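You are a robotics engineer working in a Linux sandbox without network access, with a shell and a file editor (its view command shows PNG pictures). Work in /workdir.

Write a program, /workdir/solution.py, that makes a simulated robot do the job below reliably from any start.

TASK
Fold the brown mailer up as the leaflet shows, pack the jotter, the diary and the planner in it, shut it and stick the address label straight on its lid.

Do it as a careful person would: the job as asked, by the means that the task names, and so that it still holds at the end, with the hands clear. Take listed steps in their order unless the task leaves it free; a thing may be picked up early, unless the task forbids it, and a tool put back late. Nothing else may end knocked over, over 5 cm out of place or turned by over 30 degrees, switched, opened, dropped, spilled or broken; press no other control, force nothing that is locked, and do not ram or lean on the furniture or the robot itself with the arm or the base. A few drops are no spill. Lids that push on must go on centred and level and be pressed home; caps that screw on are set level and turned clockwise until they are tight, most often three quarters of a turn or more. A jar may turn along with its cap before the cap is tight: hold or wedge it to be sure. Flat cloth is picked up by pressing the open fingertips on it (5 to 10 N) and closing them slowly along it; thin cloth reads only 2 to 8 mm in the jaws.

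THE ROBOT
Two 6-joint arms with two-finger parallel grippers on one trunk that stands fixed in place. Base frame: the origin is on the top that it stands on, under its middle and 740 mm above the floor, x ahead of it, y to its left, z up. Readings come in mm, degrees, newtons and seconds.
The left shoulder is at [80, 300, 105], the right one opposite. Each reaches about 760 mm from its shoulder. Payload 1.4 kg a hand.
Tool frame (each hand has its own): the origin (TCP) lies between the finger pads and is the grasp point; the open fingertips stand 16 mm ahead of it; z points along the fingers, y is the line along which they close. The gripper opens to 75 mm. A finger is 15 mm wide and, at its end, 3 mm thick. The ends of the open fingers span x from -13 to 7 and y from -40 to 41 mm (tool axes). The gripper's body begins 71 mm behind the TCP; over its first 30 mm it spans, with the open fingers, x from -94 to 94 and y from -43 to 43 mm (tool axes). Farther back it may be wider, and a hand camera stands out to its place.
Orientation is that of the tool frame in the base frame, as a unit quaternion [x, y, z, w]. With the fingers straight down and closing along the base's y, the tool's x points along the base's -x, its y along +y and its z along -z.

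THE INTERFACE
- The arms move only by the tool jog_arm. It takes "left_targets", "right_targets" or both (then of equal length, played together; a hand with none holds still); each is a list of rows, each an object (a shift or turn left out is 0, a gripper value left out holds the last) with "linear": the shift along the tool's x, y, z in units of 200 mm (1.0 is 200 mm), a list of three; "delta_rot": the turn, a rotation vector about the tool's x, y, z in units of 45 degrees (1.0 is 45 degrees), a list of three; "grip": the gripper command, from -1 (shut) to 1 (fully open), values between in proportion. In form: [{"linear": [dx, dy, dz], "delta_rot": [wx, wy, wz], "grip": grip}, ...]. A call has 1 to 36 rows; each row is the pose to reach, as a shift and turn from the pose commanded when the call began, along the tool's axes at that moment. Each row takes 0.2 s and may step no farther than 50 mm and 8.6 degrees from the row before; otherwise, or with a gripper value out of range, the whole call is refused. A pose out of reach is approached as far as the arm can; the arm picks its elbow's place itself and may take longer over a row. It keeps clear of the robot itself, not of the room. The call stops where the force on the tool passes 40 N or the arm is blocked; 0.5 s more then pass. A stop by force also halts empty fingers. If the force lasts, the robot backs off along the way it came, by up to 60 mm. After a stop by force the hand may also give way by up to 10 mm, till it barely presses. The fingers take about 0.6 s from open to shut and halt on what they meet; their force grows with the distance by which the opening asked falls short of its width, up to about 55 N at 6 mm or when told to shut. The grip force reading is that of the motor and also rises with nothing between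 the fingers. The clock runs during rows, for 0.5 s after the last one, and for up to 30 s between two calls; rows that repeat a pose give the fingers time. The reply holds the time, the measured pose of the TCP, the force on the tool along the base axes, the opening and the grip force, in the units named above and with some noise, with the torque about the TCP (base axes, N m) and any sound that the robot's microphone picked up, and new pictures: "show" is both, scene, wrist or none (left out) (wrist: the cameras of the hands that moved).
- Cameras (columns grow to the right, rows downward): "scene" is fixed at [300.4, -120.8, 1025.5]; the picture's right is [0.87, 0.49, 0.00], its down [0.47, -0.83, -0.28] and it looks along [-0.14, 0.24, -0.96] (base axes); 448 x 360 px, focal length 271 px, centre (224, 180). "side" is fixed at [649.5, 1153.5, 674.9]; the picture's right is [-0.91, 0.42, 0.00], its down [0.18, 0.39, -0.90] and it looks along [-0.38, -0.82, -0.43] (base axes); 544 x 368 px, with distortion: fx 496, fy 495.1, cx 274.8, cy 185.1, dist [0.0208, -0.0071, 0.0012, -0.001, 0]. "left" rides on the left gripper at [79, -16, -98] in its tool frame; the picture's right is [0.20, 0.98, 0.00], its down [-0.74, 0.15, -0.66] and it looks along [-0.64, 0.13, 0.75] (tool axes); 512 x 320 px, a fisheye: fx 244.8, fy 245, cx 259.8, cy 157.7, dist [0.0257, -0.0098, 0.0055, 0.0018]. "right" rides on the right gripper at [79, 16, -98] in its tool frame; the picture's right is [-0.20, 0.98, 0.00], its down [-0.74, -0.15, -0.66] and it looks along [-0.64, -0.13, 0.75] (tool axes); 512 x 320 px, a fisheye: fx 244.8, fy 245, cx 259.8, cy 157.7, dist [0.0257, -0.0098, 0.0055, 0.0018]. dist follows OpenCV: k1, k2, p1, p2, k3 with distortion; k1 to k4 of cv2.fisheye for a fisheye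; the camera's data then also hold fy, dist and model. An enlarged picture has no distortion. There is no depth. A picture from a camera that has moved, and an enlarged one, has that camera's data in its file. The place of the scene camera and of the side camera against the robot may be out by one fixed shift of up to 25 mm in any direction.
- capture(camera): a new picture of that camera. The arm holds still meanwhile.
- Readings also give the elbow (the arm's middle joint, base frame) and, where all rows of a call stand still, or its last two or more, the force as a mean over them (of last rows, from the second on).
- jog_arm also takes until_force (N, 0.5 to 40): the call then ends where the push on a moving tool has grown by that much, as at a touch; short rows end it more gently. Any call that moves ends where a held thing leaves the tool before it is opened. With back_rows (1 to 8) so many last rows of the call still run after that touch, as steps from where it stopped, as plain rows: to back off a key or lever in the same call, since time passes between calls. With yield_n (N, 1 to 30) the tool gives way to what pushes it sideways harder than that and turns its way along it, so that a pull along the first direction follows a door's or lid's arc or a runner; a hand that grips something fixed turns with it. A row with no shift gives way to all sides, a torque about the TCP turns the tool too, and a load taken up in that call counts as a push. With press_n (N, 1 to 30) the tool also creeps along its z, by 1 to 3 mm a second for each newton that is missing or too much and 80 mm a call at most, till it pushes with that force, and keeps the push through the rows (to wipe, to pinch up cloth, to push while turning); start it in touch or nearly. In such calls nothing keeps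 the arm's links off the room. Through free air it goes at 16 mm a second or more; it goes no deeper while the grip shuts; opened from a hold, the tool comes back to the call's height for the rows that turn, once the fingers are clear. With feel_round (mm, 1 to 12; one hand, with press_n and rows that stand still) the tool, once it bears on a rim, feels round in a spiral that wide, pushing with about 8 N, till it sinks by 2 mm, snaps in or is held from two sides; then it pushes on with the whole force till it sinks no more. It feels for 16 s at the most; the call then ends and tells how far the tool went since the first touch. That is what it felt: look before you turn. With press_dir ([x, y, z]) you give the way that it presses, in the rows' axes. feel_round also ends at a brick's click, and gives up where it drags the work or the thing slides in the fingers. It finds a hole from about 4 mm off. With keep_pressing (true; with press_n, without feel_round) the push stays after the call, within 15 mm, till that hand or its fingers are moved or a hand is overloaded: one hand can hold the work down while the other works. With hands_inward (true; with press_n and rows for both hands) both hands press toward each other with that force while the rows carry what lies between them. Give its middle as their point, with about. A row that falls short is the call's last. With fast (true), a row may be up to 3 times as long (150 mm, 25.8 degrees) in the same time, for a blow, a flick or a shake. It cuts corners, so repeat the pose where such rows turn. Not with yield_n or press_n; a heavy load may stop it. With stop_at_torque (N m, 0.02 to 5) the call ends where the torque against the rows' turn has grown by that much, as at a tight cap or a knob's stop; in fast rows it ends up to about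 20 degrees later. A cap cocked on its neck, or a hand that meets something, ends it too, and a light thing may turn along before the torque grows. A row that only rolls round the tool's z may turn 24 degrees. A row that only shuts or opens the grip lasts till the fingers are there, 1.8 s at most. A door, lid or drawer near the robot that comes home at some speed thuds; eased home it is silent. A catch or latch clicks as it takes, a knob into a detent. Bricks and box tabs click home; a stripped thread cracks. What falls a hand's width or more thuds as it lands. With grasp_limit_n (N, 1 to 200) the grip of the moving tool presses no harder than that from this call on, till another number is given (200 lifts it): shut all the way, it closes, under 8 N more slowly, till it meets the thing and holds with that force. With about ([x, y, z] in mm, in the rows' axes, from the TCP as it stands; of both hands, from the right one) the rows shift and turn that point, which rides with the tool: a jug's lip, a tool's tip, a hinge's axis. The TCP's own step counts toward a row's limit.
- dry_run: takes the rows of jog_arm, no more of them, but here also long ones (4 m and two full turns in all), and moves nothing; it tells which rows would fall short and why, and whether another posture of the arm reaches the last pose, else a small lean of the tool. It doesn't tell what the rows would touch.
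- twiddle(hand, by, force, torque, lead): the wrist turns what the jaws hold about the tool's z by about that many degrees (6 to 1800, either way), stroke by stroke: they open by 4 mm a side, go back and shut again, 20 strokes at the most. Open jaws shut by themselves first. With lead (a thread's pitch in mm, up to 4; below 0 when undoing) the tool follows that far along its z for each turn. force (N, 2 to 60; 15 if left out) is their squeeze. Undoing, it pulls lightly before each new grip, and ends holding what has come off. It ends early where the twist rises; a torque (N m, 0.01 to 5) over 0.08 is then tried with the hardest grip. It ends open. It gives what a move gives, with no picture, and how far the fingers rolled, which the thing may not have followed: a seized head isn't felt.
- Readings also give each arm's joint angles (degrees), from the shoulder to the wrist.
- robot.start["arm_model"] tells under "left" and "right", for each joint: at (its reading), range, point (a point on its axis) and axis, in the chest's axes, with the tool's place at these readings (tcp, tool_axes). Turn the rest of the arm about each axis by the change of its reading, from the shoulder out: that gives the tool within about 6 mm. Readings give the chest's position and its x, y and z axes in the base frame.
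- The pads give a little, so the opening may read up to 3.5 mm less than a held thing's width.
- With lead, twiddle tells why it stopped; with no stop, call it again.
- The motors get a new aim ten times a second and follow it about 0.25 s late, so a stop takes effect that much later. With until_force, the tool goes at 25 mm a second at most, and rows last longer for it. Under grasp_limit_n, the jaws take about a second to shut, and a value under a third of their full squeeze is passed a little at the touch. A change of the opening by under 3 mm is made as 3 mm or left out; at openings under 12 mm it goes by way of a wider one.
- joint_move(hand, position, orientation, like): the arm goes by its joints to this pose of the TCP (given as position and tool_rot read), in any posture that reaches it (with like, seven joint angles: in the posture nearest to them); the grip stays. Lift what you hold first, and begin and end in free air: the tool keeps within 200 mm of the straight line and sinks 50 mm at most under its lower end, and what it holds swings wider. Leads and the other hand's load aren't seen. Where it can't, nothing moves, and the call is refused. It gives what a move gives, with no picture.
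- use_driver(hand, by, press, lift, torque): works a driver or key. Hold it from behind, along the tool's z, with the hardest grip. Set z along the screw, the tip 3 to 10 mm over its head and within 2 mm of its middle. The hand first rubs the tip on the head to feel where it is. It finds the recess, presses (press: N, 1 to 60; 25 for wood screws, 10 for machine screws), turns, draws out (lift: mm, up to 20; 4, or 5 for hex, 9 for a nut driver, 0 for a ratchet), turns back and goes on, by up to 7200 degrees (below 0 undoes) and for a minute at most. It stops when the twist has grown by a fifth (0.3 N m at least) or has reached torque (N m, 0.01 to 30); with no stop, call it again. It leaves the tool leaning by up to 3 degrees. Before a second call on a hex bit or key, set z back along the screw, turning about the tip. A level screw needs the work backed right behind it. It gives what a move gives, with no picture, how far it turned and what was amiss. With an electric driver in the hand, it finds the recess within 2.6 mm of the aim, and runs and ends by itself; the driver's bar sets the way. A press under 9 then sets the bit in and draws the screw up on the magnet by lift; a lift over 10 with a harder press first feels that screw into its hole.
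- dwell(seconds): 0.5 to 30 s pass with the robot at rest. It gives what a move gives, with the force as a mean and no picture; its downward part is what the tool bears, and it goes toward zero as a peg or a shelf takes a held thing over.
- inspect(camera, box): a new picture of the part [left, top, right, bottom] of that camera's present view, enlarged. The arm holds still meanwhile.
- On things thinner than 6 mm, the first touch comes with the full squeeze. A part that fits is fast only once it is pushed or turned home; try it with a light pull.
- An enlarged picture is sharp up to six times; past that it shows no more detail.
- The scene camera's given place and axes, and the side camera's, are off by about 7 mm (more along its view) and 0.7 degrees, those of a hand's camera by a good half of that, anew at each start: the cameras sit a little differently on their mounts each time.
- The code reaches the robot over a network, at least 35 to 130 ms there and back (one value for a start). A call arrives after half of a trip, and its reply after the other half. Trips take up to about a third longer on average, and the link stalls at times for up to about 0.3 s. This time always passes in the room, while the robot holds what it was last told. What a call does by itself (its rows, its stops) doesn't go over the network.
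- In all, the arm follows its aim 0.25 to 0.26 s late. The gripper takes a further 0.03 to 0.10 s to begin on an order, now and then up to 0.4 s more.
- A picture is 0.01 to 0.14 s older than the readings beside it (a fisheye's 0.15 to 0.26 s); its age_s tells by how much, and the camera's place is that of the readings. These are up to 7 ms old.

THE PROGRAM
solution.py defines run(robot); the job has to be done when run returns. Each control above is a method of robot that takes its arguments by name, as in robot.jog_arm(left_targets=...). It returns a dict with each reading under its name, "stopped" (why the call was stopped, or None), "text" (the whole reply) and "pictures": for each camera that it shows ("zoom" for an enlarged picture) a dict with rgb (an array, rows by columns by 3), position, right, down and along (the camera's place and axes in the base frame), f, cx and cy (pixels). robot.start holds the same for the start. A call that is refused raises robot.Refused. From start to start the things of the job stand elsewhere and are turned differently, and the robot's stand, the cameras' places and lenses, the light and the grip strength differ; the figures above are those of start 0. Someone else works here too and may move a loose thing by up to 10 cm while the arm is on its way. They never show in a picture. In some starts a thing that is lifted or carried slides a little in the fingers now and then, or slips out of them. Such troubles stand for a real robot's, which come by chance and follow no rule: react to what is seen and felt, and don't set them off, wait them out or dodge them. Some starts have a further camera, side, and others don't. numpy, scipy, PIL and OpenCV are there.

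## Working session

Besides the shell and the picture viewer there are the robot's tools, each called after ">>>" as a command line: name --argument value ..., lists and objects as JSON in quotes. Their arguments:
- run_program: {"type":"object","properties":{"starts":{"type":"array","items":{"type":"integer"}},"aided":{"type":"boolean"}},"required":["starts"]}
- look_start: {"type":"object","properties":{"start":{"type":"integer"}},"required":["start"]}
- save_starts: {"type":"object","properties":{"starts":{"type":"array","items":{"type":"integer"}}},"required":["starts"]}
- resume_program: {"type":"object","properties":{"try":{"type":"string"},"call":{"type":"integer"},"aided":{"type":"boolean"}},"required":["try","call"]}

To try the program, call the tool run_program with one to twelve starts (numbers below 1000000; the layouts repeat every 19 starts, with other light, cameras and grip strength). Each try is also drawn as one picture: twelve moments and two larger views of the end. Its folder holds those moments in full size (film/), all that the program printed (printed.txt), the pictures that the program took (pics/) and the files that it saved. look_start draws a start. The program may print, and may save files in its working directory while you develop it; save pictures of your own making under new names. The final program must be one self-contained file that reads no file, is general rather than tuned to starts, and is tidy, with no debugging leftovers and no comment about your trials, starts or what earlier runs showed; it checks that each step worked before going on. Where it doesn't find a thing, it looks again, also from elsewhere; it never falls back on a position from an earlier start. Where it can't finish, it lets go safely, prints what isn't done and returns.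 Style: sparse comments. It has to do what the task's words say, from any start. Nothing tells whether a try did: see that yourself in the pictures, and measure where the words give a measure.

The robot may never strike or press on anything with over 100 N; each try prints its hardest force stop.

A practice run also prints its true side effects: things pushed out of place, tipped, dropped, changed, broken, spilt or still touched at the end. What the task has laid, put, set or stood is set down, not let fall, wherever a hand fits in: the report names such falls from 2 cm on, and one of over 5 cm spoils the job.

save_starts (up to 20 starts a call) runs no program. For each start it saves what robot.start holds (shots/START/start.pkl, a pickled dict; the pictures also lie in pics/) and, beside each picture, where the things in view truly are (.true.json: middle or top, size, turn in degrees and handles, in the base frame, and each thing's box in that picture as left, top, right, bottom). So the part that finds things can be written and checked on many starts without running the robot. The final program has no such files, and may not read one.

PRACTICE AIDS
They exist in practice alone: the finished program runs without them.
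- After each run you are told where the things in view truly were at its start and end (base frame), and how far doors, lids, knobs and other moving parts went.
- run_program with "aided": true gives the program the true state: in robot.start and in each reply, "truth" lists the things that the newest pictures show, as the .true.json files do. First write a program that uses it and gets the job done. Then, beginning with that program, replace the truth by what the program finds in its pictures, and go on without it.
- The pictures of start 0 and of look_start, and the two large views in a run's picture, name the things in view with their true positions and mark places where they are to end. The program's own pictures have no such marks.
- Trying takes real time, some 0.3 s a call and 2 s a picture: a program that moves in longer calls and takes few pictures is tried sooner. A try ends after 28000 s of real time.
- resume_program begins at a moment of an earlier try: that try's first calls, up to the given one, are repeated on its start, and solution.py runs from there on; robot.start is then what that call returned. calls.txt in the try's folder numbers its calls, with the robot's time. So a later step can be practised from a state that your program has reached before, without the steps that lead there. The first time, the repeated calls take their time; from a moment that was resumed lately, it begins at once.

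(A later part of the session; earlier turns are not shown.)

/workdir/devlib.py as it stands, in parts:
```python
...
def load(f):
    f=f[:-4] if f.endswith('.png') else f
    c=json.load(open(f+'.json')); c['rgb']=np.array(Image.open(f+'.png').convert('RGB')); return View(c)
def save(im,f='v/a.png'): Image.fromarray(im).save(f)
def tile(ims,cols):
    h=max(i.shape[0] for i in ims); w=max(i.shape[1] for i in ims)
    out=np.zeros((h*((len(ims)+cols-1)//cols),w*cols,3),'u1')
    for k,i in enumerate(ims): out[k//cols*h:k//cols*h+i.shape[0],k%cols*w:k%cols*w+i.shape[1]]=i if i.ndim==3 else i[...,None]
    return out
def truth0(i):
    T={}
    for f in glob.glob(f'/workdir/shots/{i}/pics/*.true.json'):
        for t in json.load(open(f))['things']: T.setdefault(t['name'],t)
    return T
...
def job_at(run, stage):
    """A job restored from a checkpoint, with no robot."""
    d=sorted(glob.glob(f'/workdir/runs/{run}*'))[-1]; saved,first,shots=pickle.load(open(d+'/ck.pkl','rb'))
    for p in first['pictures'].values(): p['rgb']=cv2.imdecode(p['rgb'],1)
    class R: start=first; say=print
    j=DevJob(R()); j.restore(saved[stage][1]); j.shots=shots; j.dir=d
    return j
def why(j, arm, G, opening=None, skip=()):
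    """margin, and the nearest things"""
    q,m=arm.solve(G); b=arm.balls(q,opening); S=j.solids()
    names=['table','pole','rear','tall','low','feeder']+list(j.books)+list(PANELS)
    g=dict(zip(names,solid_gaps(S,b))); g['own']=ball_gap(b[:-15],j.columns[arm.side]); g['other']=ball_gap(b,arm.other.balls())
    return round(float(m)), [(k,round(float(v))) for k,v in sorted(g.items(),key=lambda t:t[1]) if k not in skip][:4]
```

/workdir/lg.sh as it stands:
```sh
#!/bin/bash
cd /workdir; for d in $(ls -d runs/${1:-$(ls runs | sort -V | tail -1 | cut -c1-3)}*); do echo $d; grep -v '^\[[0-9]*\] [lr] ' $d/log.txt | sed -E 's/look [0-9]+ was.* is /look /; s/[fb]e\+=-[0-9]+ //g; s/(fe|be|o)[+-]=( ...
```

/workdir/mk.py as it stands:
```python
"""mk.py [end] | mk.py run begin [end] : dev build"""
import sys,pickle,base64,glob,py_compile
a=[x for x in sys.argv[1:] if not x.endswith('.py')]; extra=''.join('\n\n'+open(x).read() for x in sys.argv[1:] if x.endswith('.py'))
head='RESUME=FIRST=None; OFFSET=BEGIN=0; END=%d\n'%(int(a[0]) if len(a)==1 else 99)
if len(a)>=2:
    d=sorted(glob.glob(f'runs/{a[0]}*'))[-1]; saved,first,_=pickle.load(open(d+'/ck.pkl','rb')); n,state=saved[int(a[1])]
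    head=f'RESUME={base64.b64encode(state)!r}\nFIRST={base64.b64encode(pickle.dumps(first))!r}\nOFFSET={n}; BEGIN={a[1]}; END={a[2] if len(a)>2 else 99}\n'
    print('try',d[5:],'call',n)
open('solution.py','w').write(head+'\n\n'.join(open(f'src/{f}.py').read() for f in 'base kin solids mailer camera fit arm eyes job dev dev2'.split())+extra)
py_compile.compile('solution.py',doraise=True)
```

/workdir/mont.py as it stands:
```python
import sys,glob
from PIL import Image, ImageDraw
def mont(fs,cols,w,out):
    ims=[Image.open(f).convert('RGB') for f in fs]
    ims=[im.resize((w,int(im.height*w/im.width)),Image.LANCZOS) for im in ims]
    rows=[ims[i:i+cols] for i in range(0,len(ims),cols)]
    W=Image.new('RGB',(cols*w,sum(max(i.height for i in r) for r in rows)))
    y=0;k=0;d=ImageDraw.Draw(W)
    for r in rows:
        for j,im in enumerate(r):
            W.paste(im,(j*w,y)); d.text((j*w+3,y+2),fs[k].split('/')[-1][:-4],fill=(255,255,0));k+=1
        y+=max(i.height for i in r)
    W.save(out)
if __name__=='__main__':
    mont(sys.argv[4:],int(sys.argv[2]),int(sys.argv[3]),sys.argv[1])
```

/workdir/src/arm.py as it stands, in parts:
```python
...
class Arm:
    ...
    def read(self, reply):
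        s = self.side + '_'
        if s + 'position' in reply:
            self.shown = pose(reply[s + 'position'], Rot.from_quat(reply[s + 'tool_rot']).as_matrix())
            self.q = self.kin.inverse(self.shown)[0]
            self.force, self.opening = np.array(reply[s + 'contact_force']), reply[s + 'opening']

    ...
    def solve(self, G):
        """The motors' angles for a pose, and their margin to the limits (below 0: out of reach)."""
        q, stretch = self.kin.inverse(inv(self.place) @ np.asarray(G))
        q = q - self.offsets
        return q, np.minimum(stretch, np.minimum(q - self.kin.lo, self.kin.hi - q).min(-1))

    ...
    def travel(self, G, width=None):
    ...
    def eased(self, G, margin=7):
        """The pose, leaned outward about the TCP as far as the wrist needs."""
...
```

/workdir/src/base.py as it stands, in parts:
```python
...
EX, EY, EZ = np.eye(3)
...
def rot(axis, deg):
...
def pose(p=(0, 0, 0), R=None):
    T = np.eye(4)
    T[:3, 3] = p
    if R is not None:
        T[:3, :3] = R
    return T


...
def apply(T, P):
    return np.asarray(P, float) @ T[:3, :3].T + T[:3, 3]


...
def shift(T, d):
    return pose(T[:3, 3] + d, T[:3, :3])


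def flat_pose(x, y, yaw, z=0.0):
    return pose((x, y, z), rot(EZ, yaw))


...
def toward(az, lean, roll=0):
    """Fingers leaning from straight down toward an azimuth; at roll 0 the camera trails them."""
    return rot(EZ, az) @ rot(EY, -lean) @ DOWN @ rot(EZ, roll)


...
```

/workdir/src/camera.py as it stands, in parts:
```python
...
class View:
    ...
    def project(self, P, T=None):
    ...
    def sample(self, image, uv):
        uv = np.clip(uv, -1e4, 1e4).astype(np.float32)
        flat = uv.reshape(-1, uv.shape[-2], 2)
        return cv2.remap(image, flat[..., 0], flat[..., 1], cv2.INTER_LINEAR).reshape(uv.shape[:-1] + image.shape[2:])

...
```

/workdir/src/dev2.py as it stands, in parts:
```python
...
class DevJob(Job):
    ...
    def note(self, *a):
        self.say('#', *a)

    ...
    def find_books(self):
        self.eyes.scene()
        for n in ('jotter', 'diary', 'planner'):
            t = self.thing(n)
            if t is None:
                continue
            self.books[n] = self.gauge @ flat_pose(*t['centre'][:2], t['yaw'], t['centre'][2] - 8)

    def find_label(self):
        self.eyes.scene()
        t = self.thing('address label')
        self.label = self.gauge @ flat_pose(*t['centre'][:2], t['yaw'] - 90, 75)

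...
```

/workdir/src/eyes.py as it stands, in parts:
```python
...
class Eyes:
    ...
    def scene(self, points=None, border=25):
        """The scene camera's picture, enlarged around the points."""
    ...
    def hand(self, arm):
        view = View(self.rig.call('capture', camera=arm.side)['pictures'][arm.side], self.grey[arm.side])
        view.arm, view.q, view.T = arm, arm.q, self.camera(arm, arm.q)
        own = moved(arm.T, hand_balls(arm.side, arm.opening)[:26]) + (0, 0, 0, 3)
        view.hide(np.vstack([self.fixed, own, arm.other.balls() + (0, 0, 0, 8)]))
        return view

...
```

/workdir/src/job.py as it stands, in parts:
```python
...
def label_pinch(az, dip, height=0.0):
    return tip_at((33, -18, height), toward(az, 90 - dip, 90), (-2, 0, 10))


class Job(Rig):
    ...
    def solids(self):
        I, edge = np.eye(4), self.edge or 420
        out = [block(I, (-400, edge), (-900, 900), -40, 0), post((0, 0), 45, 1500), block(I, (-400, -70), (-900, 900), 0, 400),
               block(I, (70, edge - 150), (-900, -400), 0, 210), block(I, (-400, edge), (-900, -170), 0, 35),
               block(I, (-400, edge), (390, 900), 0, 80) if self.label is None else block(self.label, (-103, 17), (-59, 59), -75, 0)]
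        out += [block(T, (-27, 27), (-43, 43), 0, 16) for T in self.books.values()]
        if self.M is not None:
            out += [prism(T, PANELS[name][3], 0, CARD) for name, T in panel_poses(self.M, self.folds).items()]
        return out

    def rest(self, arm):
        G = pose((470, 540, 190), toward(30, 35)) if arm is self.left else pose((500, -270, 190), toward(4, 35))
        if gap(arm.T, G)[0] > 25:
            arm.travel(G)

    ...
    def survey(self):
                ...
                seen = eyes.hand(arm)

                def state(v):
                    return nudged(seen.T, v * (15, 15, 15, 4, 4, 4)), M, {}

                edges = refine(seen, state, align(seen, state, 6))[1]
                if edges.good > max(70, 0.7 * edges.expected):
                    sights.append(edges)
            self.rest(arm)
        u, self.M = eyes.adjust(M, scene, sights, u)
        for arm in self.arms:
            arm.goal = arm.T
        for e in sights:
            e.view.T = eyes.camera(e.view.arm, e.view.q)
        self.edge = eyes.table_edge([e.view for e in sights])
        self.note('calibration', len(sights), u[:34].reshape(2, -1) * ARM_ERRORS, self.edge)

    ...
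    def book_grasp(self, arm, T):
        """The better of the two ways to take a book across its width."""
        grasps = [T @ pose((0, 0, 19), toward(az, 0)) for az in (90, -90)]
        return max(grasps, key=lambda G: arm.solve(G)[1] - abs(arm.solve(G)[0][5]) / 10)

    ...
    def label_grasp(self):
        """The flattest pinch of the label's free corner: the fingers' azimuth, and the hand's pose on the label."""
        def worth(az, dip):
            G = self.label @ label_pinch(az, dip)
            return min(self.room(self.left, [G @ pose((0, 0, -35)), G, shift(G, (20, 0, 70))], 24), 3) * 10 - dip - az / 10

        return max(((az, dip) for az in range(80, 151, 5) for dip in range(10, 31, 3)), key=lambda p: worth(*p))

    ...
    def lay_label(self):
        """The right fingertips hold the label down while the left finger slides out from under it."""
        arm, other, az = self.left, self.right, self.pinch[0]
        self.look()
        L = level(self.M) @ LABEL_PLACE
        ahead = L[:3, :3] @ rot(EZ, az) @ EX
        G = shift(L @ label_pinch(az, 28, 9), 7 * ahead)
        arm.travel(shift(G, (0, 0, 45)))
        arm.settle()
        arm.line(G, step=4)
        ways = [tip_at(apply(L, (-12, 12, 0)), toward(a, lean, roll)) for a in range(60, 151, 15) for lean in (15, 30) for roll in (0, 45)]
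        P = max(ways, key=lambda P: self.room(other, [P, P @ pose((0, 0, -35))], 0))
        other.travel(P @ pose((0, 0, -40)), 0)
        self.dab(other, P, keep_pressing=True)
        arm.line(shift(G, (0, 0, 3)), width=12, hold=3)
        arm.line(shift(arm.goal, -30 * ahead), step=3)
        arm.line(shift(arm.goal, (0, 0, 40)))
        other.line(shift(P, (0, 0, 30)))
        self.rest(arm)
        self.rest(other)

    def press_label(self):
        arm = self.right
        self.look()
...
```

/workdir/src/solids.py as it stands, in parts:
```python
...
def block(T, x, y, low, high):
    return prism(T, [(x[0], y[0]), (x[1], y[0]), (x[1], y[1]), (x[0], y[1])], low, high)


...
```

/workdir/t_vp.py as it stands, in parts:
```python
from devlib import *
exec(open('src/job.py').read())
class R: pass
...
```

>>> resume_program --try "052_start1" --call 425 --aided true

```text
start 1: the program ran to its end; ended at 1199 s after 26 calls; force stops 0; side effects: none; picture: runs/057_start1/film.png
truly, at the start (base frame, mm): brown mailer middle [240.0, 153.0, 2.0], turned 84.0 degrees; jotter middle [303.0, -129.0, 8.0], turned 105.0 degrees; brown mailer inside top [236.0, 154.0, 3.0], turned 84.0 degrees; diary middle [193.0, -196.0, 8.0], turned 93.0 degrees; planner middle [83.0, -112.0, 8.0], turned 106.0 degrees; address label middle [217.0, 475.0, 75.0], turned 107.0 degrees; brown mailer right front ear middle [341.0, 265.0, 2.0], turned to -0.0 degrees (shut 90.0, open 0.0); spare roller middle [258.0, -350.0, 17.0], turned 90.0 degrees; brown mailer right wall top middle [256.0, 319.0, 2.0], turned to 0.0 degrees (shut 90.0, open 0.0); brown mailer right outer wall middle [253.0, 284.0, 2.0], turned to -0.0 degrees (shut 90.0, open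 0.0); brown mailer right inner wall middle [259.0, 354.0, 2.0], turned to 0.0 degrees (shut 90.0, open 0.0); brown mailer front wall middle [331.0, 144.0, 2.0], turned to 0.0 degrees (shut 90.0, open 0.0); brown mailer right back ear middle [162.0, 283.0, 2.0], turned to 0.0 degrees (shut 90.0, open 0.0); nylon spacer middle [198.0, -500.0, 122.0], turned 90.0 degrees; rubber roller middle [198.0, -500.0, 145.0], turned 90.0 degrees; worn roller middle [198.0, -500.0, 99.0], turned 90.0 degrees
truly, at the end (base frame, mm): brown mailer middle [235.0, 90.0, 2.0], turned 151.0 degrees; address label middle [236.0, 89.0, 66.0], turned -27.0 degrees; brown mailer lid middle [235.0, 90.0, 64.0], turned to 91.1 degrees (shut 90.0, open 0.0); brown mailer right wall top middle [152.0, 136.0, 67.0], turned to 82.8 degrees (shut 90.0, open 0.0); brown mailer left wall top middle [319.0, 43.0, 67.0], turned to 77.4 degrees (shut 90.0, open 0.0); brown mailer left lid wing middle [306.0, 49.0, 41.0], turned to 103.0 degrees (shut 90.0, open 0.0); brown mailer tuck flap middle [263.0, 139.0, 33.0], turned to 88.5 degrees (shut 90.0, open 0.0); brown mailer front wall middle [264.0, 142.0, 34.0], turned to 89.2 degrees (shut 90.0, open 0.0); brown mailer right lid wing middle [164.0, 129.0, 41.0], turned to 103.0 degrees (shut 90.0, open 0.0); brown mailer left inner wall middle [315.0, 45.0, 36.0], turned to 101.8 degrees (shut 90.0, open 0.0); brown mailer back wall middle [207.0, 39.0, 34.0], turned to 91.2 degrees (shut 90.0, open 0.0); brown mailer right inner wall middle [156.0, 134.0, 35.0], turned to 96.5 degrees (shut 90.0, open 0.0); brown mailer left outer wall middle [321.0, 42.0, 34.0], turned to 89.7 degrees (shut 90.0, open 0.0); brown mailer left front ear middle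 [335.0, 72.0, 33.0], turned to 89.5 degrees (shut 90.0, open 0.0); brown mailer right outer wall middle [149.0, 138.0, 34.0], turned to 89.6 degrees (shut 90.0, open 0.0); brown mailer right front ear middle [169.0, 165.0, 33.0], turned to 89.5 degrees (shut 90.0, open 0.0)
truly, parts that move: brown mailer right front ear turns from 90 (shut) to 0 (open) degrees: -0 at the start, -0 to 89.5 on the way, 89.5 at the end; brown mailer right wall top turns from 90 (shut) to 0 (open) degrees: 0 at the start, 0 to 82.8 on the way, 82.8 at the end; brown mailer right outer wall turns from 90 (shut) to 0 (open) degrees: -0 at the start, -0 to 89.6 on the way, 89.6 at the end; brown mailer right inner wall turns from 90 (shut) to 0 (open) degrees: 0 at the start, 0 to 96.5 on the way, 96.5 at the end; brown mailer front wall turns from 90 (shut) to 0 (open) degrees: 0 at the start, 0 to 89.2 on the way, 89.2 at the end; brown mailer right back ear turns from 90 (shut) to 0 (open) degrees: 0 at the start, 0 to 0 on the way, 0 at the end; brown mailer lid turns from 90 (shut) to 0 (open) degrees: 91.1 at the start, 90.7 to 91.1 on the way, 91.1 at the end; brown mailer tuck flap turns from 90 (shut) to 0 (open) degrees: 88.5 at the start, 88.5 to 88.9 on the way, 88.5 at the end
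EXC
```

```bash
cd /workdir && ./lg.sh; tail -22 runs/057*/log.txt | cut -c1-150; cp $(ls runs/057*/pics/*.png | tail -1) v/a.png
```

```text
runs/057_start1
[425] #### stage 27 turn_box
[427] # look (292,146,0) 24 t0,0 f=88 b=91 w+=103 w-=103 l=91 tk=88
[427] # turn 36 12.8 -102.8
[432] # look (235,97,0) 61 t0,-0 f=89 b=91 w+=103 w-=103 l=91 tk=89
[432] # turn 0 20.0 20.0
[432] #### stage 28 pick_label
[439] #### stage 29 lay_label
[440] # look (235,97,0) 61 t-0,-0 f=89 b=91 w+=103 l=91 tk=89
[451] # (arm)
    ~~~~~~~~~^^^^^
  File "solution.py", line 827, in rest
    arm.travel(G)
    ~~~~~~~~~~^^^
  File "solution.py", line 652, in travel
    way = self.route(self.q, q1, self.rig.solids(), self.opening)
  File "solution.py", line 634, in route
    return self.route(q0, q1, solids, opening, 10)
           ~~~~~~~~~~^^^^^^^^^^^^^^^^^^^^^^^^^^^^^
  File "solution.py", line 636, in route
    raise Trouble(f'no free way for the {self.side} arm')
<run_path>.Trouble: no free way for the left arm

[444] r 1184.9 [499, -269, 190] e [-1, 1, 0] 0 F [2, -1, 1] o 0.0 
[445] r 1189.7 [273, 79, 113] e [2, -1, 0] 0 F [-5, -7, -2] o 0.0 
[446] r 1191.6 [256, 95, 83] e [-1, 0, 3] 1 F [5, 5, 7] o 0.0 
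[447] r 1193.4 [256, 95, 83] e [-1, 0, 3] 1 F [2, -2, 5] o 0.0 
[448] l 1194.7 [203, 79, 82] e [0, 0, 0] 0 F [-1, 0, -1] o 12.0 
[449] l 1197.3 [178, 96, 82] e [1, 0, 0] 0 F [0, -2, 1] o 12.0 
[450] l 1198.4 [178, 96, 122] e [0, -1, 0] 0 F [0, 0, -1] o 12.0 
[451] r 1199.4 [257, 95, 104] e [1, 0, -5] 0 F [-3, -4, -1] o 0.0 
[451] # (arm)
    ~~~~~~~~~^^^^^
  File "solution.py", line 827, in rest
    arm.travel(G)
    ~~~~~~~~~~^^^
  File "solution.py", line 652, in travel
    way = self.route(self.q, q1, self.rig.solids(), self.opening)
  File "solution.py", line 634, in route
    return self.route(q0, q1, solids, opening, 10)
           ~~~~~~~~~~^^^^^^^^^^^^^^^^^^^^^^^^^^^^^
  File "solution.py", line 636, in route
    raise Trouble(f'no free way for the {self.side} arm')
<run_path>.Trouble: no free way for the left arm
```

```bash
cd /workdir && python3 - <<'E'
s=open('src/job.py').read()
s=s.replace("""        self.rest(arm)
        self.rest(other)

    def press_label""","""        self.rest(other)
        self.rest(arm)

    def press_label""")
open('src/job.py','w').write(s)
E
cat > /tmp/s1.py <<'E'
from devlib import *
ims=[]
for i in range(19):
    f=glob.glob(f'shots/{i}/pics/*scene.png')[0]; v=load(f)
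    edge=348 if i in (0,4,8,9,10,15,17,18) else 398
    xs,ys=np.meshgrid(np.arange(450,-100,-2.),np.arange(150,-700,-2.),indexing='ij')
    im=v.sample(v.rgb,v.project(np.stack([xs,ys,0*xs],-1))).copy()
    for y in (-480,-395,-310):
        cv2.rectangle(im,(int((150-y-27)/2),int((450-edge+12)/2)),(int((150-y+27)/2),int((450-edge+98)/2)),(255,255,0),1)
    cv2.putText(im,str(i),(5,20),0,.7,(255,255,0),2)
    ims.append(im)
    T=truth0(i); print(i,{k[:6]:(int(t['centre'][0]),int(t['centre'][1]),int(t['yaw'])) for k,t in T.items() if k in('jotter','diary','planner','spare roller','rubber roller')})
save(tile(ims,5))
print(truth0(1)['spare roller'], [k for k in truth0(1) if 'mailer' not in k])
E
python3 - < /tmp/s1.py
```

```text
0 {'jotter': (252, -154, 119), 'diary': (135, -105, 88), 'planne': (26, -101, 79), 'spare ': (208, -300, 90), 'rubber': (148, -450, 90)}
1 {'jotter': (303, -129, 105), 'diary': (193, -196, 93), 'planne': (83, -112, 106), 'spare ': (258, -350, 90), 'rubber': (198, -500, 90)}
2 {'jotter': (296, -147, 74), 'diary': (179, -147, 99), 'planne': (71, -163, 81), 'spare ': (258, -350, 90), 'rubber': (198, -500, 90)}
3 {'jotter': (296, -214, 100), 'diary': (177, -162, 73), 'planne': (56, -124, 72), 'spare ': (258, -350, 90), 'rubber': (198, -500, 90)}
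4 {'jotter': (239, -173, 91), 'diary': (135, -195, 86), 'planne': (5, -100, 99), 'spare ': (208, -350, 90), 'rubber': (148, -500, 90)}
5 {'jotter': (317, -94, 109), 'diary': (195, -138, 87), 'planne': (74, -103, 85), 'spare ': (258, -300, 90), 'rubber': (198, -450, 90)}
6 {'jotter': (300, -150, 106), 'diary': (176, -170, 88), 'planne': (64, -151, 82), 'spare ': (258, -350, 90), 'rubber': (198, -500, 90)}
7 {'jotter': (296, -102, 99), 'diary': (126, 10, 69), 'planne': (162, -106, 127), 'spare ': (258, -300, 90)}
8 {'jotter': (260, -97, 101), 'diary': (144, -147, 116), 'planne': (15, -160, 57), 'spare ': (208, -300, 90)}
9 {'jotter': (284, -107, 90), 'diary': (173, -138, 80), 'planne': (7, -160, 92), 'spare ': (208, -300, 90)}
10 {'jotter': (268, -135, 68), 'diary': (149, -94, 77), 'planne': (39, -91, 91), 'spare ': (208, -300, 90), 'rubber': (148, -450, 90)}
11 {'jotter': (304, -189, 109), 'diary': (186, -187, 75), 'planne': (99, -70, 92), 'spare ': (258, -350, 90), 'rubber': (198, -500, 90)}
12 {'jotter': (298, -125, 80), 'diary': (114, -23, 87), 'planne': (146, -182, 92), 'spare ': (258, -300, 90), 'rubber': (198, -450, 90)}
13 {'jotter': (309, -163, 114), 'diary': (193, -162, 112), 'planne': (48, -132, 107), 'spare ': (258, -350, 90), 'rubber': (198, -500, 90)}
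14 {'jotter': (299, -169, 81), 'diary': (191, -157, 87), 'planne': (39, -104, 64), 'spare ': (258, -350, 90), 'rubber': (198, -500, 90)}
15 {'jotter': (272, -33, 70), 'diary': (130, -33, 72), 'planne': (22, 116, 82), 'spare ': (208, -200, 90), 'rubber': (148, -350, 90)}
16 {'jotter': (292, -185, 91), 'diary': (171, -195, 84), 'planne': (55, -119, 73), 'spare ': (258, -350, 90), 'rubber': (198, -500, 90)}
17 {'jotter': (280, -141, 99), 'diary': (164, -113, 58), 'planne': (12, -161, 81), 'spare ': (208, -300, 90), 'rubber': (148, -450, 90)}
18 {'jotter': (255, -159, 106), 'diary': (142, -140, 112), 'planne': (30, -107, 93), 'spare ': (208, -300, 90), 'rubber': (148, -450, 90)}
{'name': 'spare roller', 'centre': [258.0, -350.0, 17.0], 'size': [32.0, 32.0, 34.0], 'yaw': 90.0, 'tilt': 0, 'foot_top_z': [0.0, 34.0], 'box': [195, 120, 208, 129]} ['jotter', 'diary', 'planner', 'address label', 'spare roller', 'nylon spacer', 'rubber roller', 'worn roller']
```

View /workdir/v/a.png

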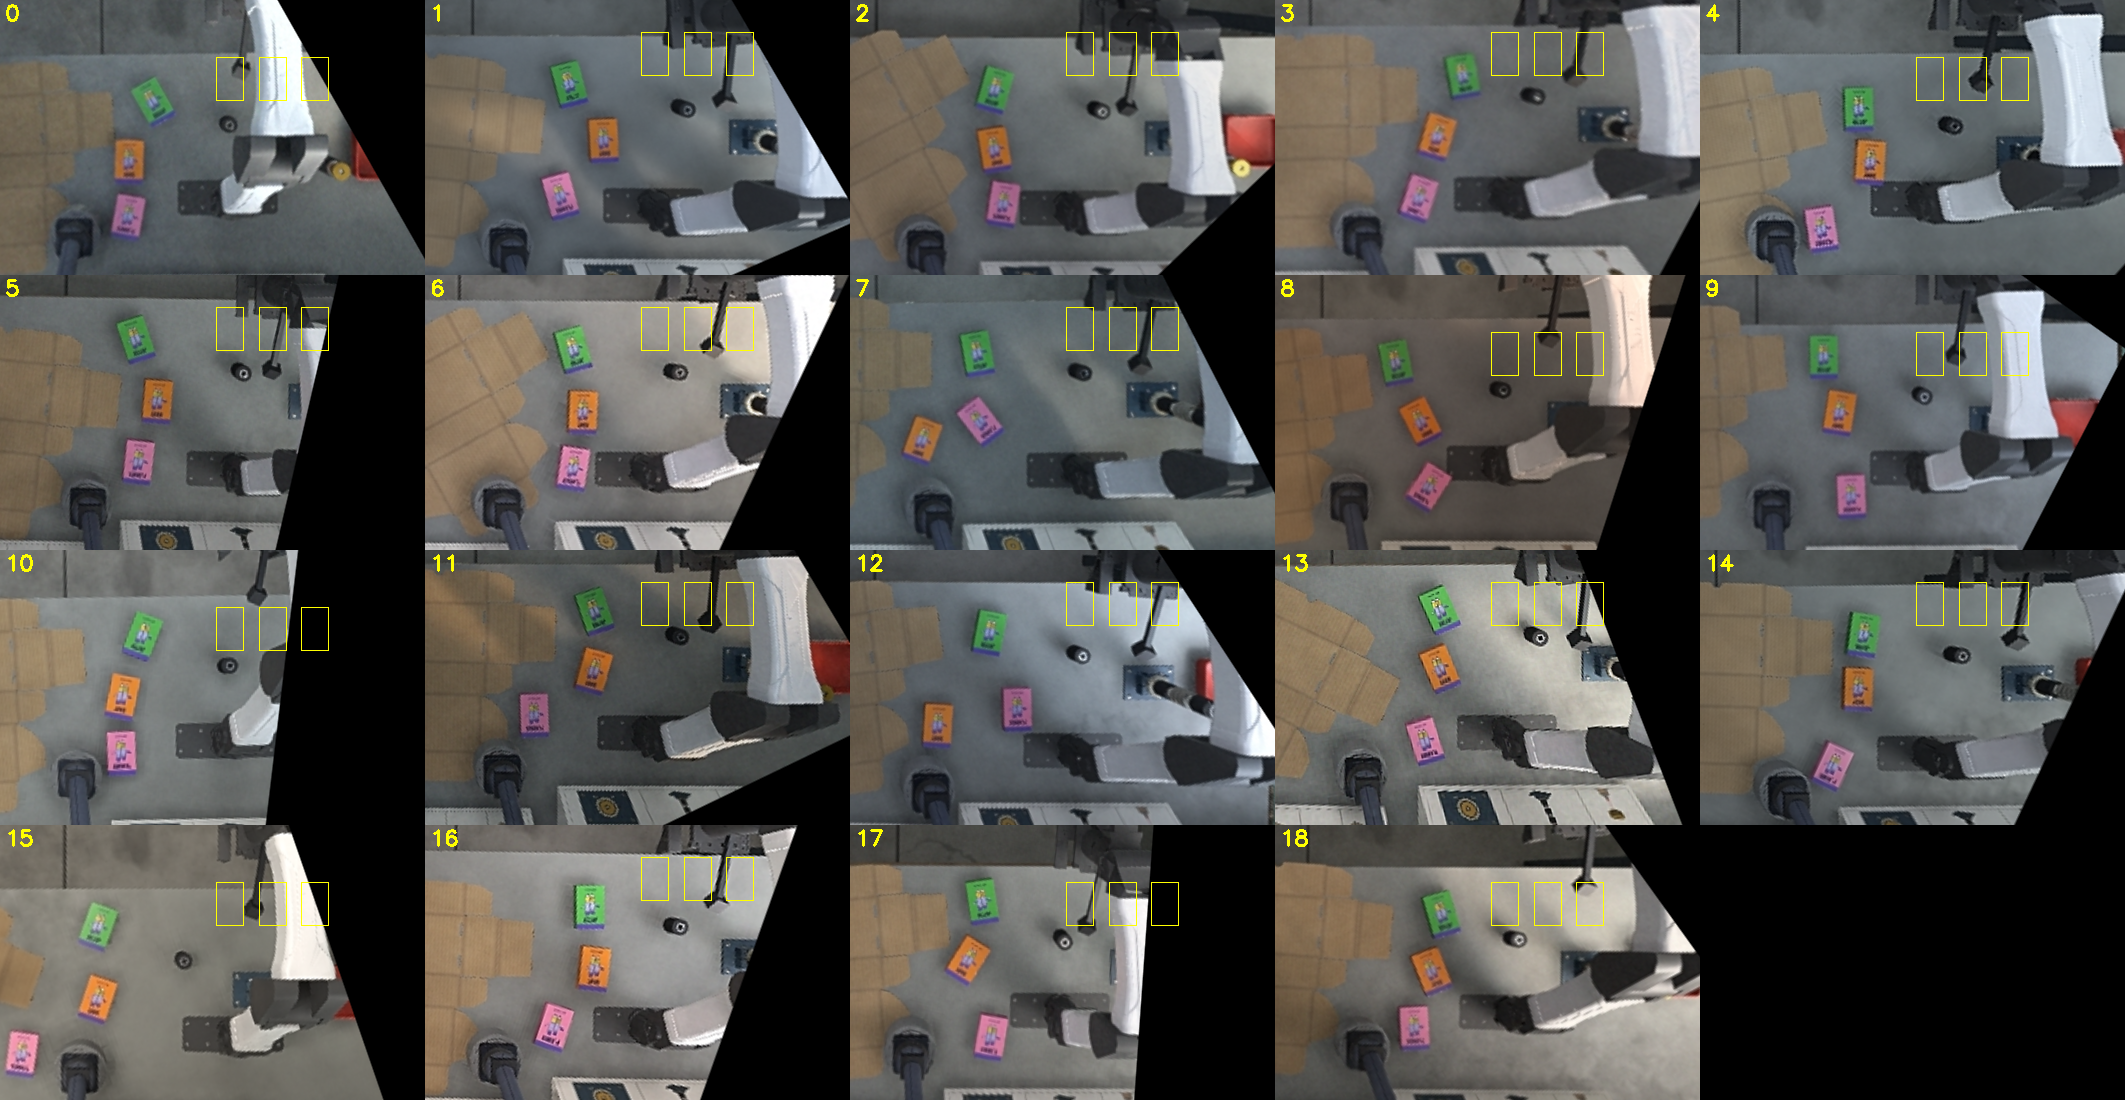

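```bash
cd /workdir && cat > /tmp/s1.py <<'E'
from devlib import *
j=job_at('052',27) if False else job_at('055',27)
j.M=None
j.left.q=j.left.solve(pose((470, 540, 190), toward(30, 35)))[0]
for i in range(19):
    T=truth0(i); j.edge=348 if i in (0,4,8,9,10,15,17,18) else 398
    B={k:flat_pose(*T[k]['centre'][:2],T[k]['yaw']) for k in ('jotter','diary','planner')}
    out=[]
    for k in B:
        j.books={n:b for n,b in B.items() if n!=k}
        arm=j.right
        r=[]
        for az in (90,-90):
            G=B[k]@pose((0,0,19),toward(az,0))
            r.append((why(j,arm,G,75,skip=('table','low')),why(j,arm,arm.eased(shift(G,(0,0,55))),75,skip=('table','low'))))
        r=max(r,key=lambda p:min(2*p[0][0],2*p[1][0],p[0][1][0][1],p[1][1][0][1]))
        out.append(f"{k[0]} m{min(r[0][0],r[1][0])} {r[0][1][0]} {r[1][1][0]}")
    print(i,' | '.join(out))
E
python3 - < /tmp/s1.py; ls runs/04[6-9]*/pics runs/05[0-2]*/pics | grep -c right
```

```text
0 j m26 ('diary', 50) ('diary', 68) | d m24 ('jotter', 31) ('pole', 37) | p m14 ('rear', -4) ('rear', -4)
1 j m24 ('diary', 65) ('tall', 80) | d m23 ('jotter', 40) ('rear', 46) | p m24 ('diary', 26) ('pole', 34)
2 j m25 ('diary', 51) ('diary', 68) | d m25 ('jotter', 31) ('tall', 59) | p m18 ('own', 8) ('tall', 13)
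3 j m26 ('diary', 63) ('tall', 68) | d m23 ('jotter', 48) ('rear', 46) | p m17 ('pole', 22) ('pole', 22)
4 j m26 ('diary', 51) ('tall', 66) | d m18 ('own', 18) ('rear', 9) | p m24 ('rear', -29) ('rear', -29)
5 j m22 ('diary', 57) ('diary', 73) | d m25 ('jotter', 40) ('tall', 63) | p m23 ('pole', 16) ('pole', 16)
6 j m25 ('diary', 63) ('tall', 76) | d m23 ('jotter', 38) ('rear', 48) | p m19 ('own', 20) ('tall', 21)
7 j m24 ('planner', 79) ('tall', 83) | d m22 ('pole', 12) ('pole', 12) | p m26 ('diary', 23) ('diary', 59)
8 j m25 ('diary', 68) ('tall', 81) | d m24 ('jotter', 38) ('tall', 53) | p m22 ('rear', -28) ('rear', -28)
9 j m24 ('diary', 54) ('diary', 71) | d m20 ('tall', 45) ('tall', 36) | p m21 ('rear', -21) ('rear', -21)
10 j m26 ('diary', 71) ('tall', 72) | d m24 ('planner', 28) ('pole', 28) | p m24 ('pole', -1) ('pole', -1)
11 j m25 ('diary', 44) ('diary', 63) | d m23 ('jotter', 31) ('rear', 37) | p m25 ('pole', -4) ('pole', -4)
12 j m25 ('tall', 79) ('tall', 77) | d m26 ('pole', -25) ('pole', -25) | p m21 ('own', 39) ('rear', 27)
13 j m25 ('diary', 58) ('diary', 74) | d m25 ('jotter', 33) ('tall', 61) | p m21 ('rear', 12) ('rear', 12)
14 j m25 ('diary', 56) ('tall', 71) | d m24 ('jotter', 31) ('tall', 59) | p m2 ('pole', -2) ('pole', -2)
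15 j m23 ('diary', 86) ('tall', 90) | d m26 ('pole', -3) ('pole', -3) | p m16 ('pole', -25) ('pole', -23)
16 j m25 ('diary', 66) ('tall', 70) | d m22 ('jotter', 41) ('rear', 27) | p m18 ('pole', 20) ('pole', 20)
17 j m25 ('diary', 39) ('diary', 59) | d m24 ('jotter', 43) ('pole', 55) | p m10 ('rear', -19) ('rear', -19)
18 j m26 ('diary', 54) ('diary', 70) | d m24 ('jotter', 27) ('tall', 54) | p m23 ('pole', -4) ('pole', -4)
0
```

```bash
cd /workdir && ls shots/*/pics/*side.png | head -20 | tr '\n' ' '; python3 mont.py v/a.png 3 640 $(ls shots/{0,4,8,9,12,15,17}/pics/*side.png 2>/dev/null | head -3) shots/{4,8,12}/pics/*scene.png
```

```text
shots/0/pics/000_side.png shots/1/pics/000_side.png shots/10/pics/000_side.png shots/100/pics/000_side.png shots/101/pics/000_side.png shots/102/pics/000_side.png shots/103/pics/000_side.png shots/104/pics/000_side.png shots/105/pics/000_side.png shots/106/pics/000_side.png shots/107/pics/000_side.png shots/108/pics/000_side.png shots/109/pics/000_side.png shots/11/pics/000_side.png shots/110/pics/000_side.png shots/111/pics/000_side.png shots/112/pics/000_side.png shots/113/pics/000_side.png shots/114/pics/000_side.png shots/115/pics/000_side.png 
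```

View /workdir/v/a.png

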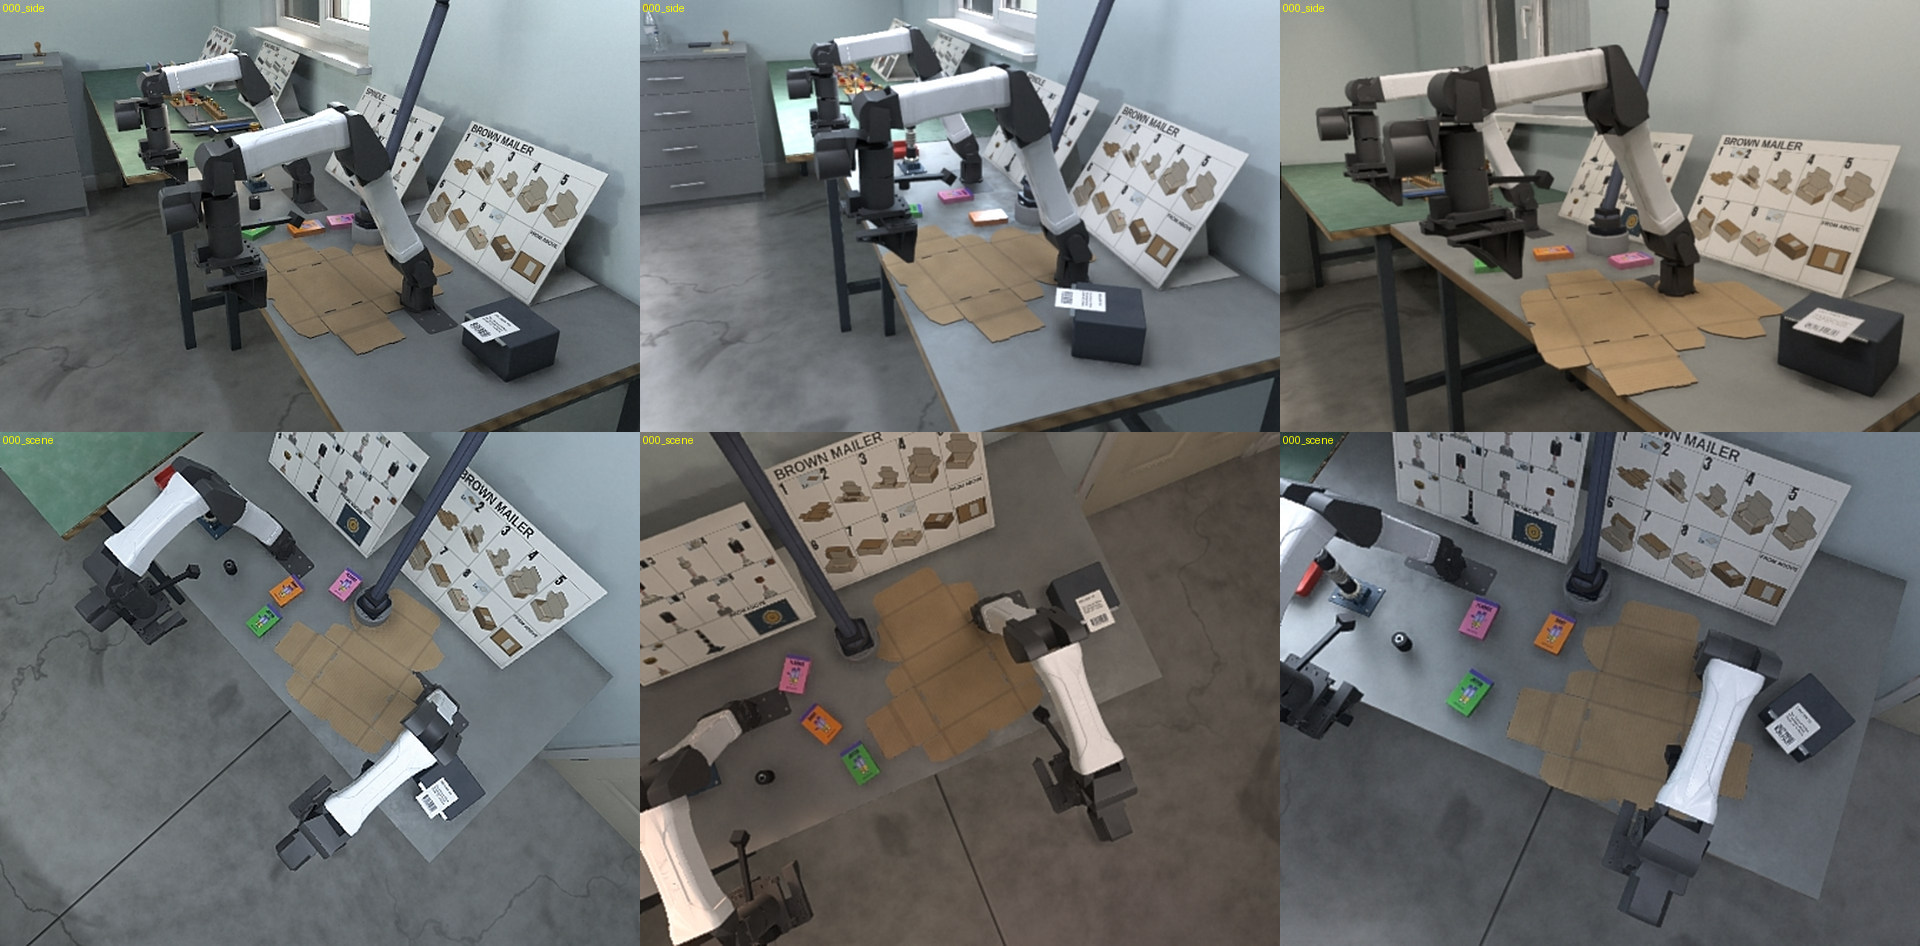

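```bash
cd /workdir && cat > exp/v1.py <<'E'
def peek(self):
    self.find_books()
    self.find_label()
    arm = self.right
    for name, T in self.books.items():
        self.eyes.scene(apply(T, [(-60, -60, 0), (60, 60, 16)]))
        G = self.book_grasp(arm, T)
        try:
            arm.travel(arm.eased(shift(G, (0, 0, 65))), 75)
        except Trouble as e:
            self.note(name, str(e))
            continue
        self.eyes.hand(arm)
    self.rest(arm)
    arm = self.left
    self.eyes.scene(apply(self.label, [(-110, -80, 0), (80, 80, 16)]))
    G = self.label @ label_pinch(*self.label_grasp())
    arm.travel(shift(G @ pose((0, 0, -20)), (0, 0, 70)), 24)
    self.eyes.hand(arm)
def steps(self):
    yield self.survey,
    yield self.peek,
Job.peek, Job.steps = peek, steps
E
python3 - <<'E'
s=open('/workdir/src/job.py').read()
s=s.replace("block(I, (-400, -70), (-900, 900), 0, 400),","block(pose((-72, 0, 0), rot(EY, -25)), (-400, 0), (-900, 900), -40, 400),")
open('/workdir/src/job.py','w').write(s)
E
python3 mk.py exp/v1.py
```

```text
(no output)
```

>>> run_program --starts '[8,13]' --aided true

```text
start 8: the program ran to its end; ended at 133 s after 60 calls; force stops 0; side effects: none; picture: runs/058_start8/film.png
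truly, at the start (base frame, mm): brown mailer middle [193.0, 184.0, 2.0], turned 98.0 degrees; jotter middle [260.0, -97.0, 8.0], turned 101.0 degrees; brown mailer inside top [189.0, 184.0, 3.0], turned 98.0 degrees; diary middle [144.0, -147.0, 8.0], turned 116.0 degrees; planner middle [15.0, -160.0, 8.0], turned 57.0 degrees; address label middle [156.0, 511.0, 75.0], turned 91.0 degrees; brown mailer right front ear middle [265.0, 317.0, 2.0], turned to -0.0 degrees (shut 90.0, open 0.0); brown mailer front wall middle [283.0, 197.0, 2.0], turned to 0.0 degrees (shut 90.0, open 0.0); spare roller middle [208.0, -300.0, 17.0], turned 90.0 degrees; brown mailer right outer wall middle [175.0, 314.0, 2.0], turned to -0.0 degrees (shut 90.0, open 0.0); brown mailer right wall top middle [170.0, 350.0, 2.0], turned to 0.0 degrees (shut 90.0, open 0.0); brown mailer left front ear middle [299.0, 77.0, 2.0], turned to -0.0 degrees (shut 90.0, open 0.0); brown mailer right inner wall middle [165.0, 385.0, 2.0], turned to 0.0 degrees (shut 90.0, open 0.0); nylon spacer middle [148.0, -450.0, 122.0], turned 90.0 degrees; worn roller middle [148.0, -450.0, 99.0], turned 90.0 degrees; nylon spacer middle [148.0, -450.0, 76.0], turned 90.0 degrees
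truly, at the end (base frame, mm): brown mailer middle [193.0, 184.0, 2.0], turned 98.0 degrees; jotter middle [260.0, -97.0, 8.0], turned 101.0 degrees; brown mailer inside top [189.0, 184.0, 3.0], turned 98.0 degrees; diary middle [144.0, -147.0, 8.0], turned 116.0 degrees; planner middle [15.0, -160.0, 8.0], turned 57.0 degrees; address label middle [156.0, 511.0, 75.0], turned 91.0 degrees; spare roller middle [208.0, -300.0, 17.0], turned 90.0 degrees; leaflet middle [-191.0, -280.0, 133.0], turned 90.0 degrees; brown mailer left lid wing middle [28.0, 49.0, 2.0], turned to 0.0 degrees (shut 90.0, open 0.0); brown mailer left back ear middle [120.0, 52.0, 2.0], turned to 0.0 degrees (shut 90.0, open 0.0); brown mailer left inner wall middle [221.0, -16.0, 2.0], turned to 0.0 degrees (shut 90.0, open 0.0); brown mailer left wall top middle [216.0, 19.0, 2.0], turned to 0.0 degrees (shut 90.0, open 0.0); rubber roller middle [148.0, -450.0, 53.0], turned 90.0 degrees; nylon spacer middle [148.0, -450.0, 76.0], turned 90.0 degrees; worn roller middle [148.0, -450.0, 99.0], turned 90.0 degrees; nylon spacer middle [148.0, -450.0, 122.0], turned 90.0 degrees
truly, parts that move: brown mailer right front ear turns from 90 (shut) to 0 (open) degrees: -0 at the start, -0 to -0 on the way, -0 at the end; brown mailer front wall turns from 90 (shut) to 0 (open) degrees: 0 at the start, 0 to 0 on the way, 0 at the end; brown mailer right outer wall turns from 90 (shut) to 0 (open) degrees: -0 at the start, -0 to -0 on the way, -0 at the end; brown mailer right wall top turns from 90 (shut) to 0 (open) degrees: 0 at the start, 0 to 0 on the way, 0 at the end; brown mailer left front ear turns from 90 (shut) to 0 (open) degrees: -0 at the start, -0 to -0 on the way, -0 at the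 end; brown mailer right inner wall turns from 90 (shut) to 0 (open) degrees: 0 at the start, 0 to 0 on the way, 0 at the end; brown mailer left inner wall turns from 90 (shut) to 0 (open) degrees: 0 at the start, 0 to 0 on the way, 0 at the end; brown mailer left wall top turns from 90 (shut) to 0 (open) degrees: 0 at the start, 0 to 0 on the way, 0 at the end
EXC

start 13: the program ran to its end; ended at 130 s after 57 calls; force stops 0; side effects: none; picture: runs/058_start13/film.png
truly, at the start (base frame, mm): brown mailer middle [225.0, 146.0, 2.0], turned 63.0 degrees; jotter middle [309.0, -163.0, 8.0], turned 114.0 degrees; brown mailer inside top [222.0, 148.0, 3.0], turned 63.0 degrees; diary middle [193.0, -162.0, 8.0], turned 112.0 degrees; planner middle [48.0, -132.0, 8.0], turned 107.0 degrees; address label middle [215.0, 479.0, 75.0], turned 105.0 degrees; brown mailer right inner wall middle [316.0, 327.0, 2.0], turned to 0.0 degrees (shut 90.0, open 0.0); brown mailer right front ear middle [360.0, 214.0, 2.0], turned to -0.0 degrees (shut 90.0, open 0.0); brown mailer right wall top middle [300.0, 295.0, 2.0], turned to 0.0 degrees (shut 90.0, open 0.0); brown mailer right outer wall middle [284.0, 263.0, 2.0], turned to -0.0 degrees (shut 90.0, open 0.0); spare roller middle [258.0, -350.0, 17.0], turned 90.0 degrees; brown mailer right back ear middle [199.0, 295.0, 2.0], turned to 0.0 degrees (shut 90.0, open 0.0); brown mailer front wall middle [307.0, 105.0, 2.0], turned to 0.0 degrees (shut 90.0, open 0.0); worn roller middle [198.0, -500.0, 99.0], turned 90.0 degrees; nylon spacer middle [198.0, -500.0, 76.0], turned 90.0 degrees; rubber roller middle [198.0, -500.0, 53.0], turned 90.0 degrees
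truly, at the end (base frame, mm): brown mailer middle [225.0, 146.0, 2.0], turned 63.0 degrees; jotter middle [309.0, -163.0, 8.0], turned 114.0 degrees; brown mailer inside top [222.0, 148.0, 3.0], turned 63.0 degrees; diary middle [193.0, -162.0, 8.0], turned 112.0 degrees; planner middle [48.0, -132.0, 8.0], turned 107.0 degrees; address label middle [215.0, 479.0, 75.0], turned 105.0 degrees; spare roller middle [258.0, -350.0, 17.0], turned 90.0 degrees; brown mailer right inner wall middle [316.0, 327.0, 2.0], turned to 0.0 degrees (shut 90.0, open 0.0); label feeder middle [174.0, 469.0, 38.0], turned 105.0 degrees; brown mailer right wall top middle [300.0, 295.0, 2.0], turned to 0.0 degrees (shut 90.0, open 0.0); brown mailer right outer wall middle [284.0, 263.0, 2.0], turned to -0.0 degrees (shut 90.0, open 0.0); brown mailer right front ear middle [360.0, 214.0, 2.0], turned to -0.0 degrees (shut 90.0, open 0.0); worn roller middle [198.0, -500.0, 99.0], turned 90.0 degrees; nylon spacer middle [198.0, -500.0, 76.0], turned 90.0 degrees; rubber roller middle [198.0, -500.0, 53.0], turned 90.0 degrees; brown mailer right back ear middle [199.0, 295.0, 2.0], turned to 0.0 degrees (shut 90.0, open 0.0)
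truly, parts that move: brown mailer right inner wall turns from 90 (shut) to 0 (open) degrees: 0 at the start, 0 to 0 on the way, 0 at the end; brown mailer right front ear turns from 90 (shut) to 0 (open) degrees: -0 at the start, -0 to -0 on the way, -0 at the end; brown mailer right wall top turns from 90 (shut) to 0 (open) degrees: 0 at the start, 0 to 0 on the way, 0 at the end; brown mailer right outer wall turns from 90 (shut) to 0 (open) degrees: -0 at the start, -0 to -0 on the way, -0 at the end; brown mailer right back ear turns from 90 (shut) to 0 (open) degrees: 0 at the start, 0 to 0 on the way, 0 at the end; brown mailer front wall turns from 90 (shut) to 0 (open) degrees: 0 at the start, 0 to 0 on the way, 0 at the end; brown mailer left front ear turns from 90 (shut) to 0 (open) degrees: -0 at the start, -0 to -0 on the way, -0 at the end; brown mailer back wall turns from 90 (shut) to 0 (open) degrees: -0 at the start, -0 to -0 on the way, -0 at the end
EXC
```

```bash
cd /workdir; ./lg.sh 058; ./lg.sh 059; python3 mont.py v/a.png 4 500 $(ls runs/058*/pics/*.png | tail -8) $(ls runs/059*/pics/*.png | tail -8)
```

```text
runs/058_start13
[0] #### stage 0 survey
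[43] # calibration 16 [[-0.3, 0.9, 0.5, 2.8, 1.4, -1.7, 11.4, -0.5, -4.2, -0.4, -1.0, 1.8, 0.2, -2.9, -0.2, 0.1, 0.0], [-0.3, 0.6, -0.2, 0.7, -2.8, -6.7, 3.8, 1.4, -0.1, -0.3, -0.5, -5.2, 1.2, 4.2, -0.0, -0.4, -0.2]] 395.0
[44] # gauge (1,1,0) 1 t0,0
[44] #### stage 1 peek
[57] # Traceback (most recent call last):
  File "solution.py", line 1589, in run
    step(*args)
    ~~~~^^^^^^^
  File "solution.py", line 1619, in peek
    arm.travel(shift(G @ pose((0, 0, -20)), (0, 0, 70)), 24)
    ~~~~~~~~~~^^^^^^^^^^^^^^^^^^^^^^^^^^^^^^^^^^^^^^^^^^^^^^
  File "solution.py", line 646, in travel
    raise Trouble(f'out of reach for the {self.side} arm')
<run_path>.Trouble: out of reach for the left arm

runs/058_start8
[0] #### stage 0 survey
[42] # calibration 16 [[-0.5, 0.4, -0.2, 2.8, -0.1, 1.7, 11.2, 6.1, -7.7, -0.1, -1.0, 3.9, -1.1, 0.7, -0.5, -0.2, -0.4], [-0.2, 0.8, 0.1, -0.5, -1.9, -2.0, 2.8, 4.6, -0.8, -0.3, -0.6, 2.8, 2.2, 4.9, -0.3, 0.2, 0.0]] 347.0
[43] # gauge (1,5,0) 0 t0,0
[43] #### stage 1 peek
[56] ! 130.6 [36, -177, 60] e [-464, 93, -130] 141 F [1, -2, -2] o 75.0 {'right hand out of re': "row 7 (row 7: the arm would meet the robot's body; short by 8.0 mm and 3.0 degrees)"}
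[57] ! 131.4 [36, -177, 60] e [-464, 93, -130] 141 F [1, -2, -2] o 75.0 {'right hand out of re': "row 1 (row 1: the arm would meet the robot's body; short by 26.0 mm and 8.0 degrees)"}
[58] ! 132.1 [36, -177, 60] e [-464, 93, -130] 141 F [-1, 0, -1] o 75.0 {'right hand out of re': "row 1 (row 1: the arm would meet the robot's body; short by 28.0 mm and 8.0 degrees)"}
[59] ! 132.9 [36, -177, 60] e [-464, 93, -130] 141 F [1, -1, 0] o 75.0 {'right hand out of re': "row 1 (row 1: the arm would meet the robot's body; short by 28.0 mm and 8.0 degrees)"}
[60] # Traceback (most recent call last):
  File "solution.py", line 1589, in run
    step(*args)
    ~~~~^^^^^^^
  File "solution.py", line 1619, in peek
    arm.travel(shift(G @ pose((0, 0, -20)), (0, 0, 70)), 24)
    ~~~~~~~~~~^^^^^^^^^^^^^^^^^^^^^^^^^^^^^^^^^^^^^^^^^^^^^^
  File "solution.py", line 646, in travel
    raise Trouble(f'out of reach for the {self.side} arm')
<run_path>.Trouble: out of reach for the left arm
ls: cannot access 'runs/059*': No such file or directory
ls: cannot access 'runs/059*/pics/*.png': No such file or directory
```

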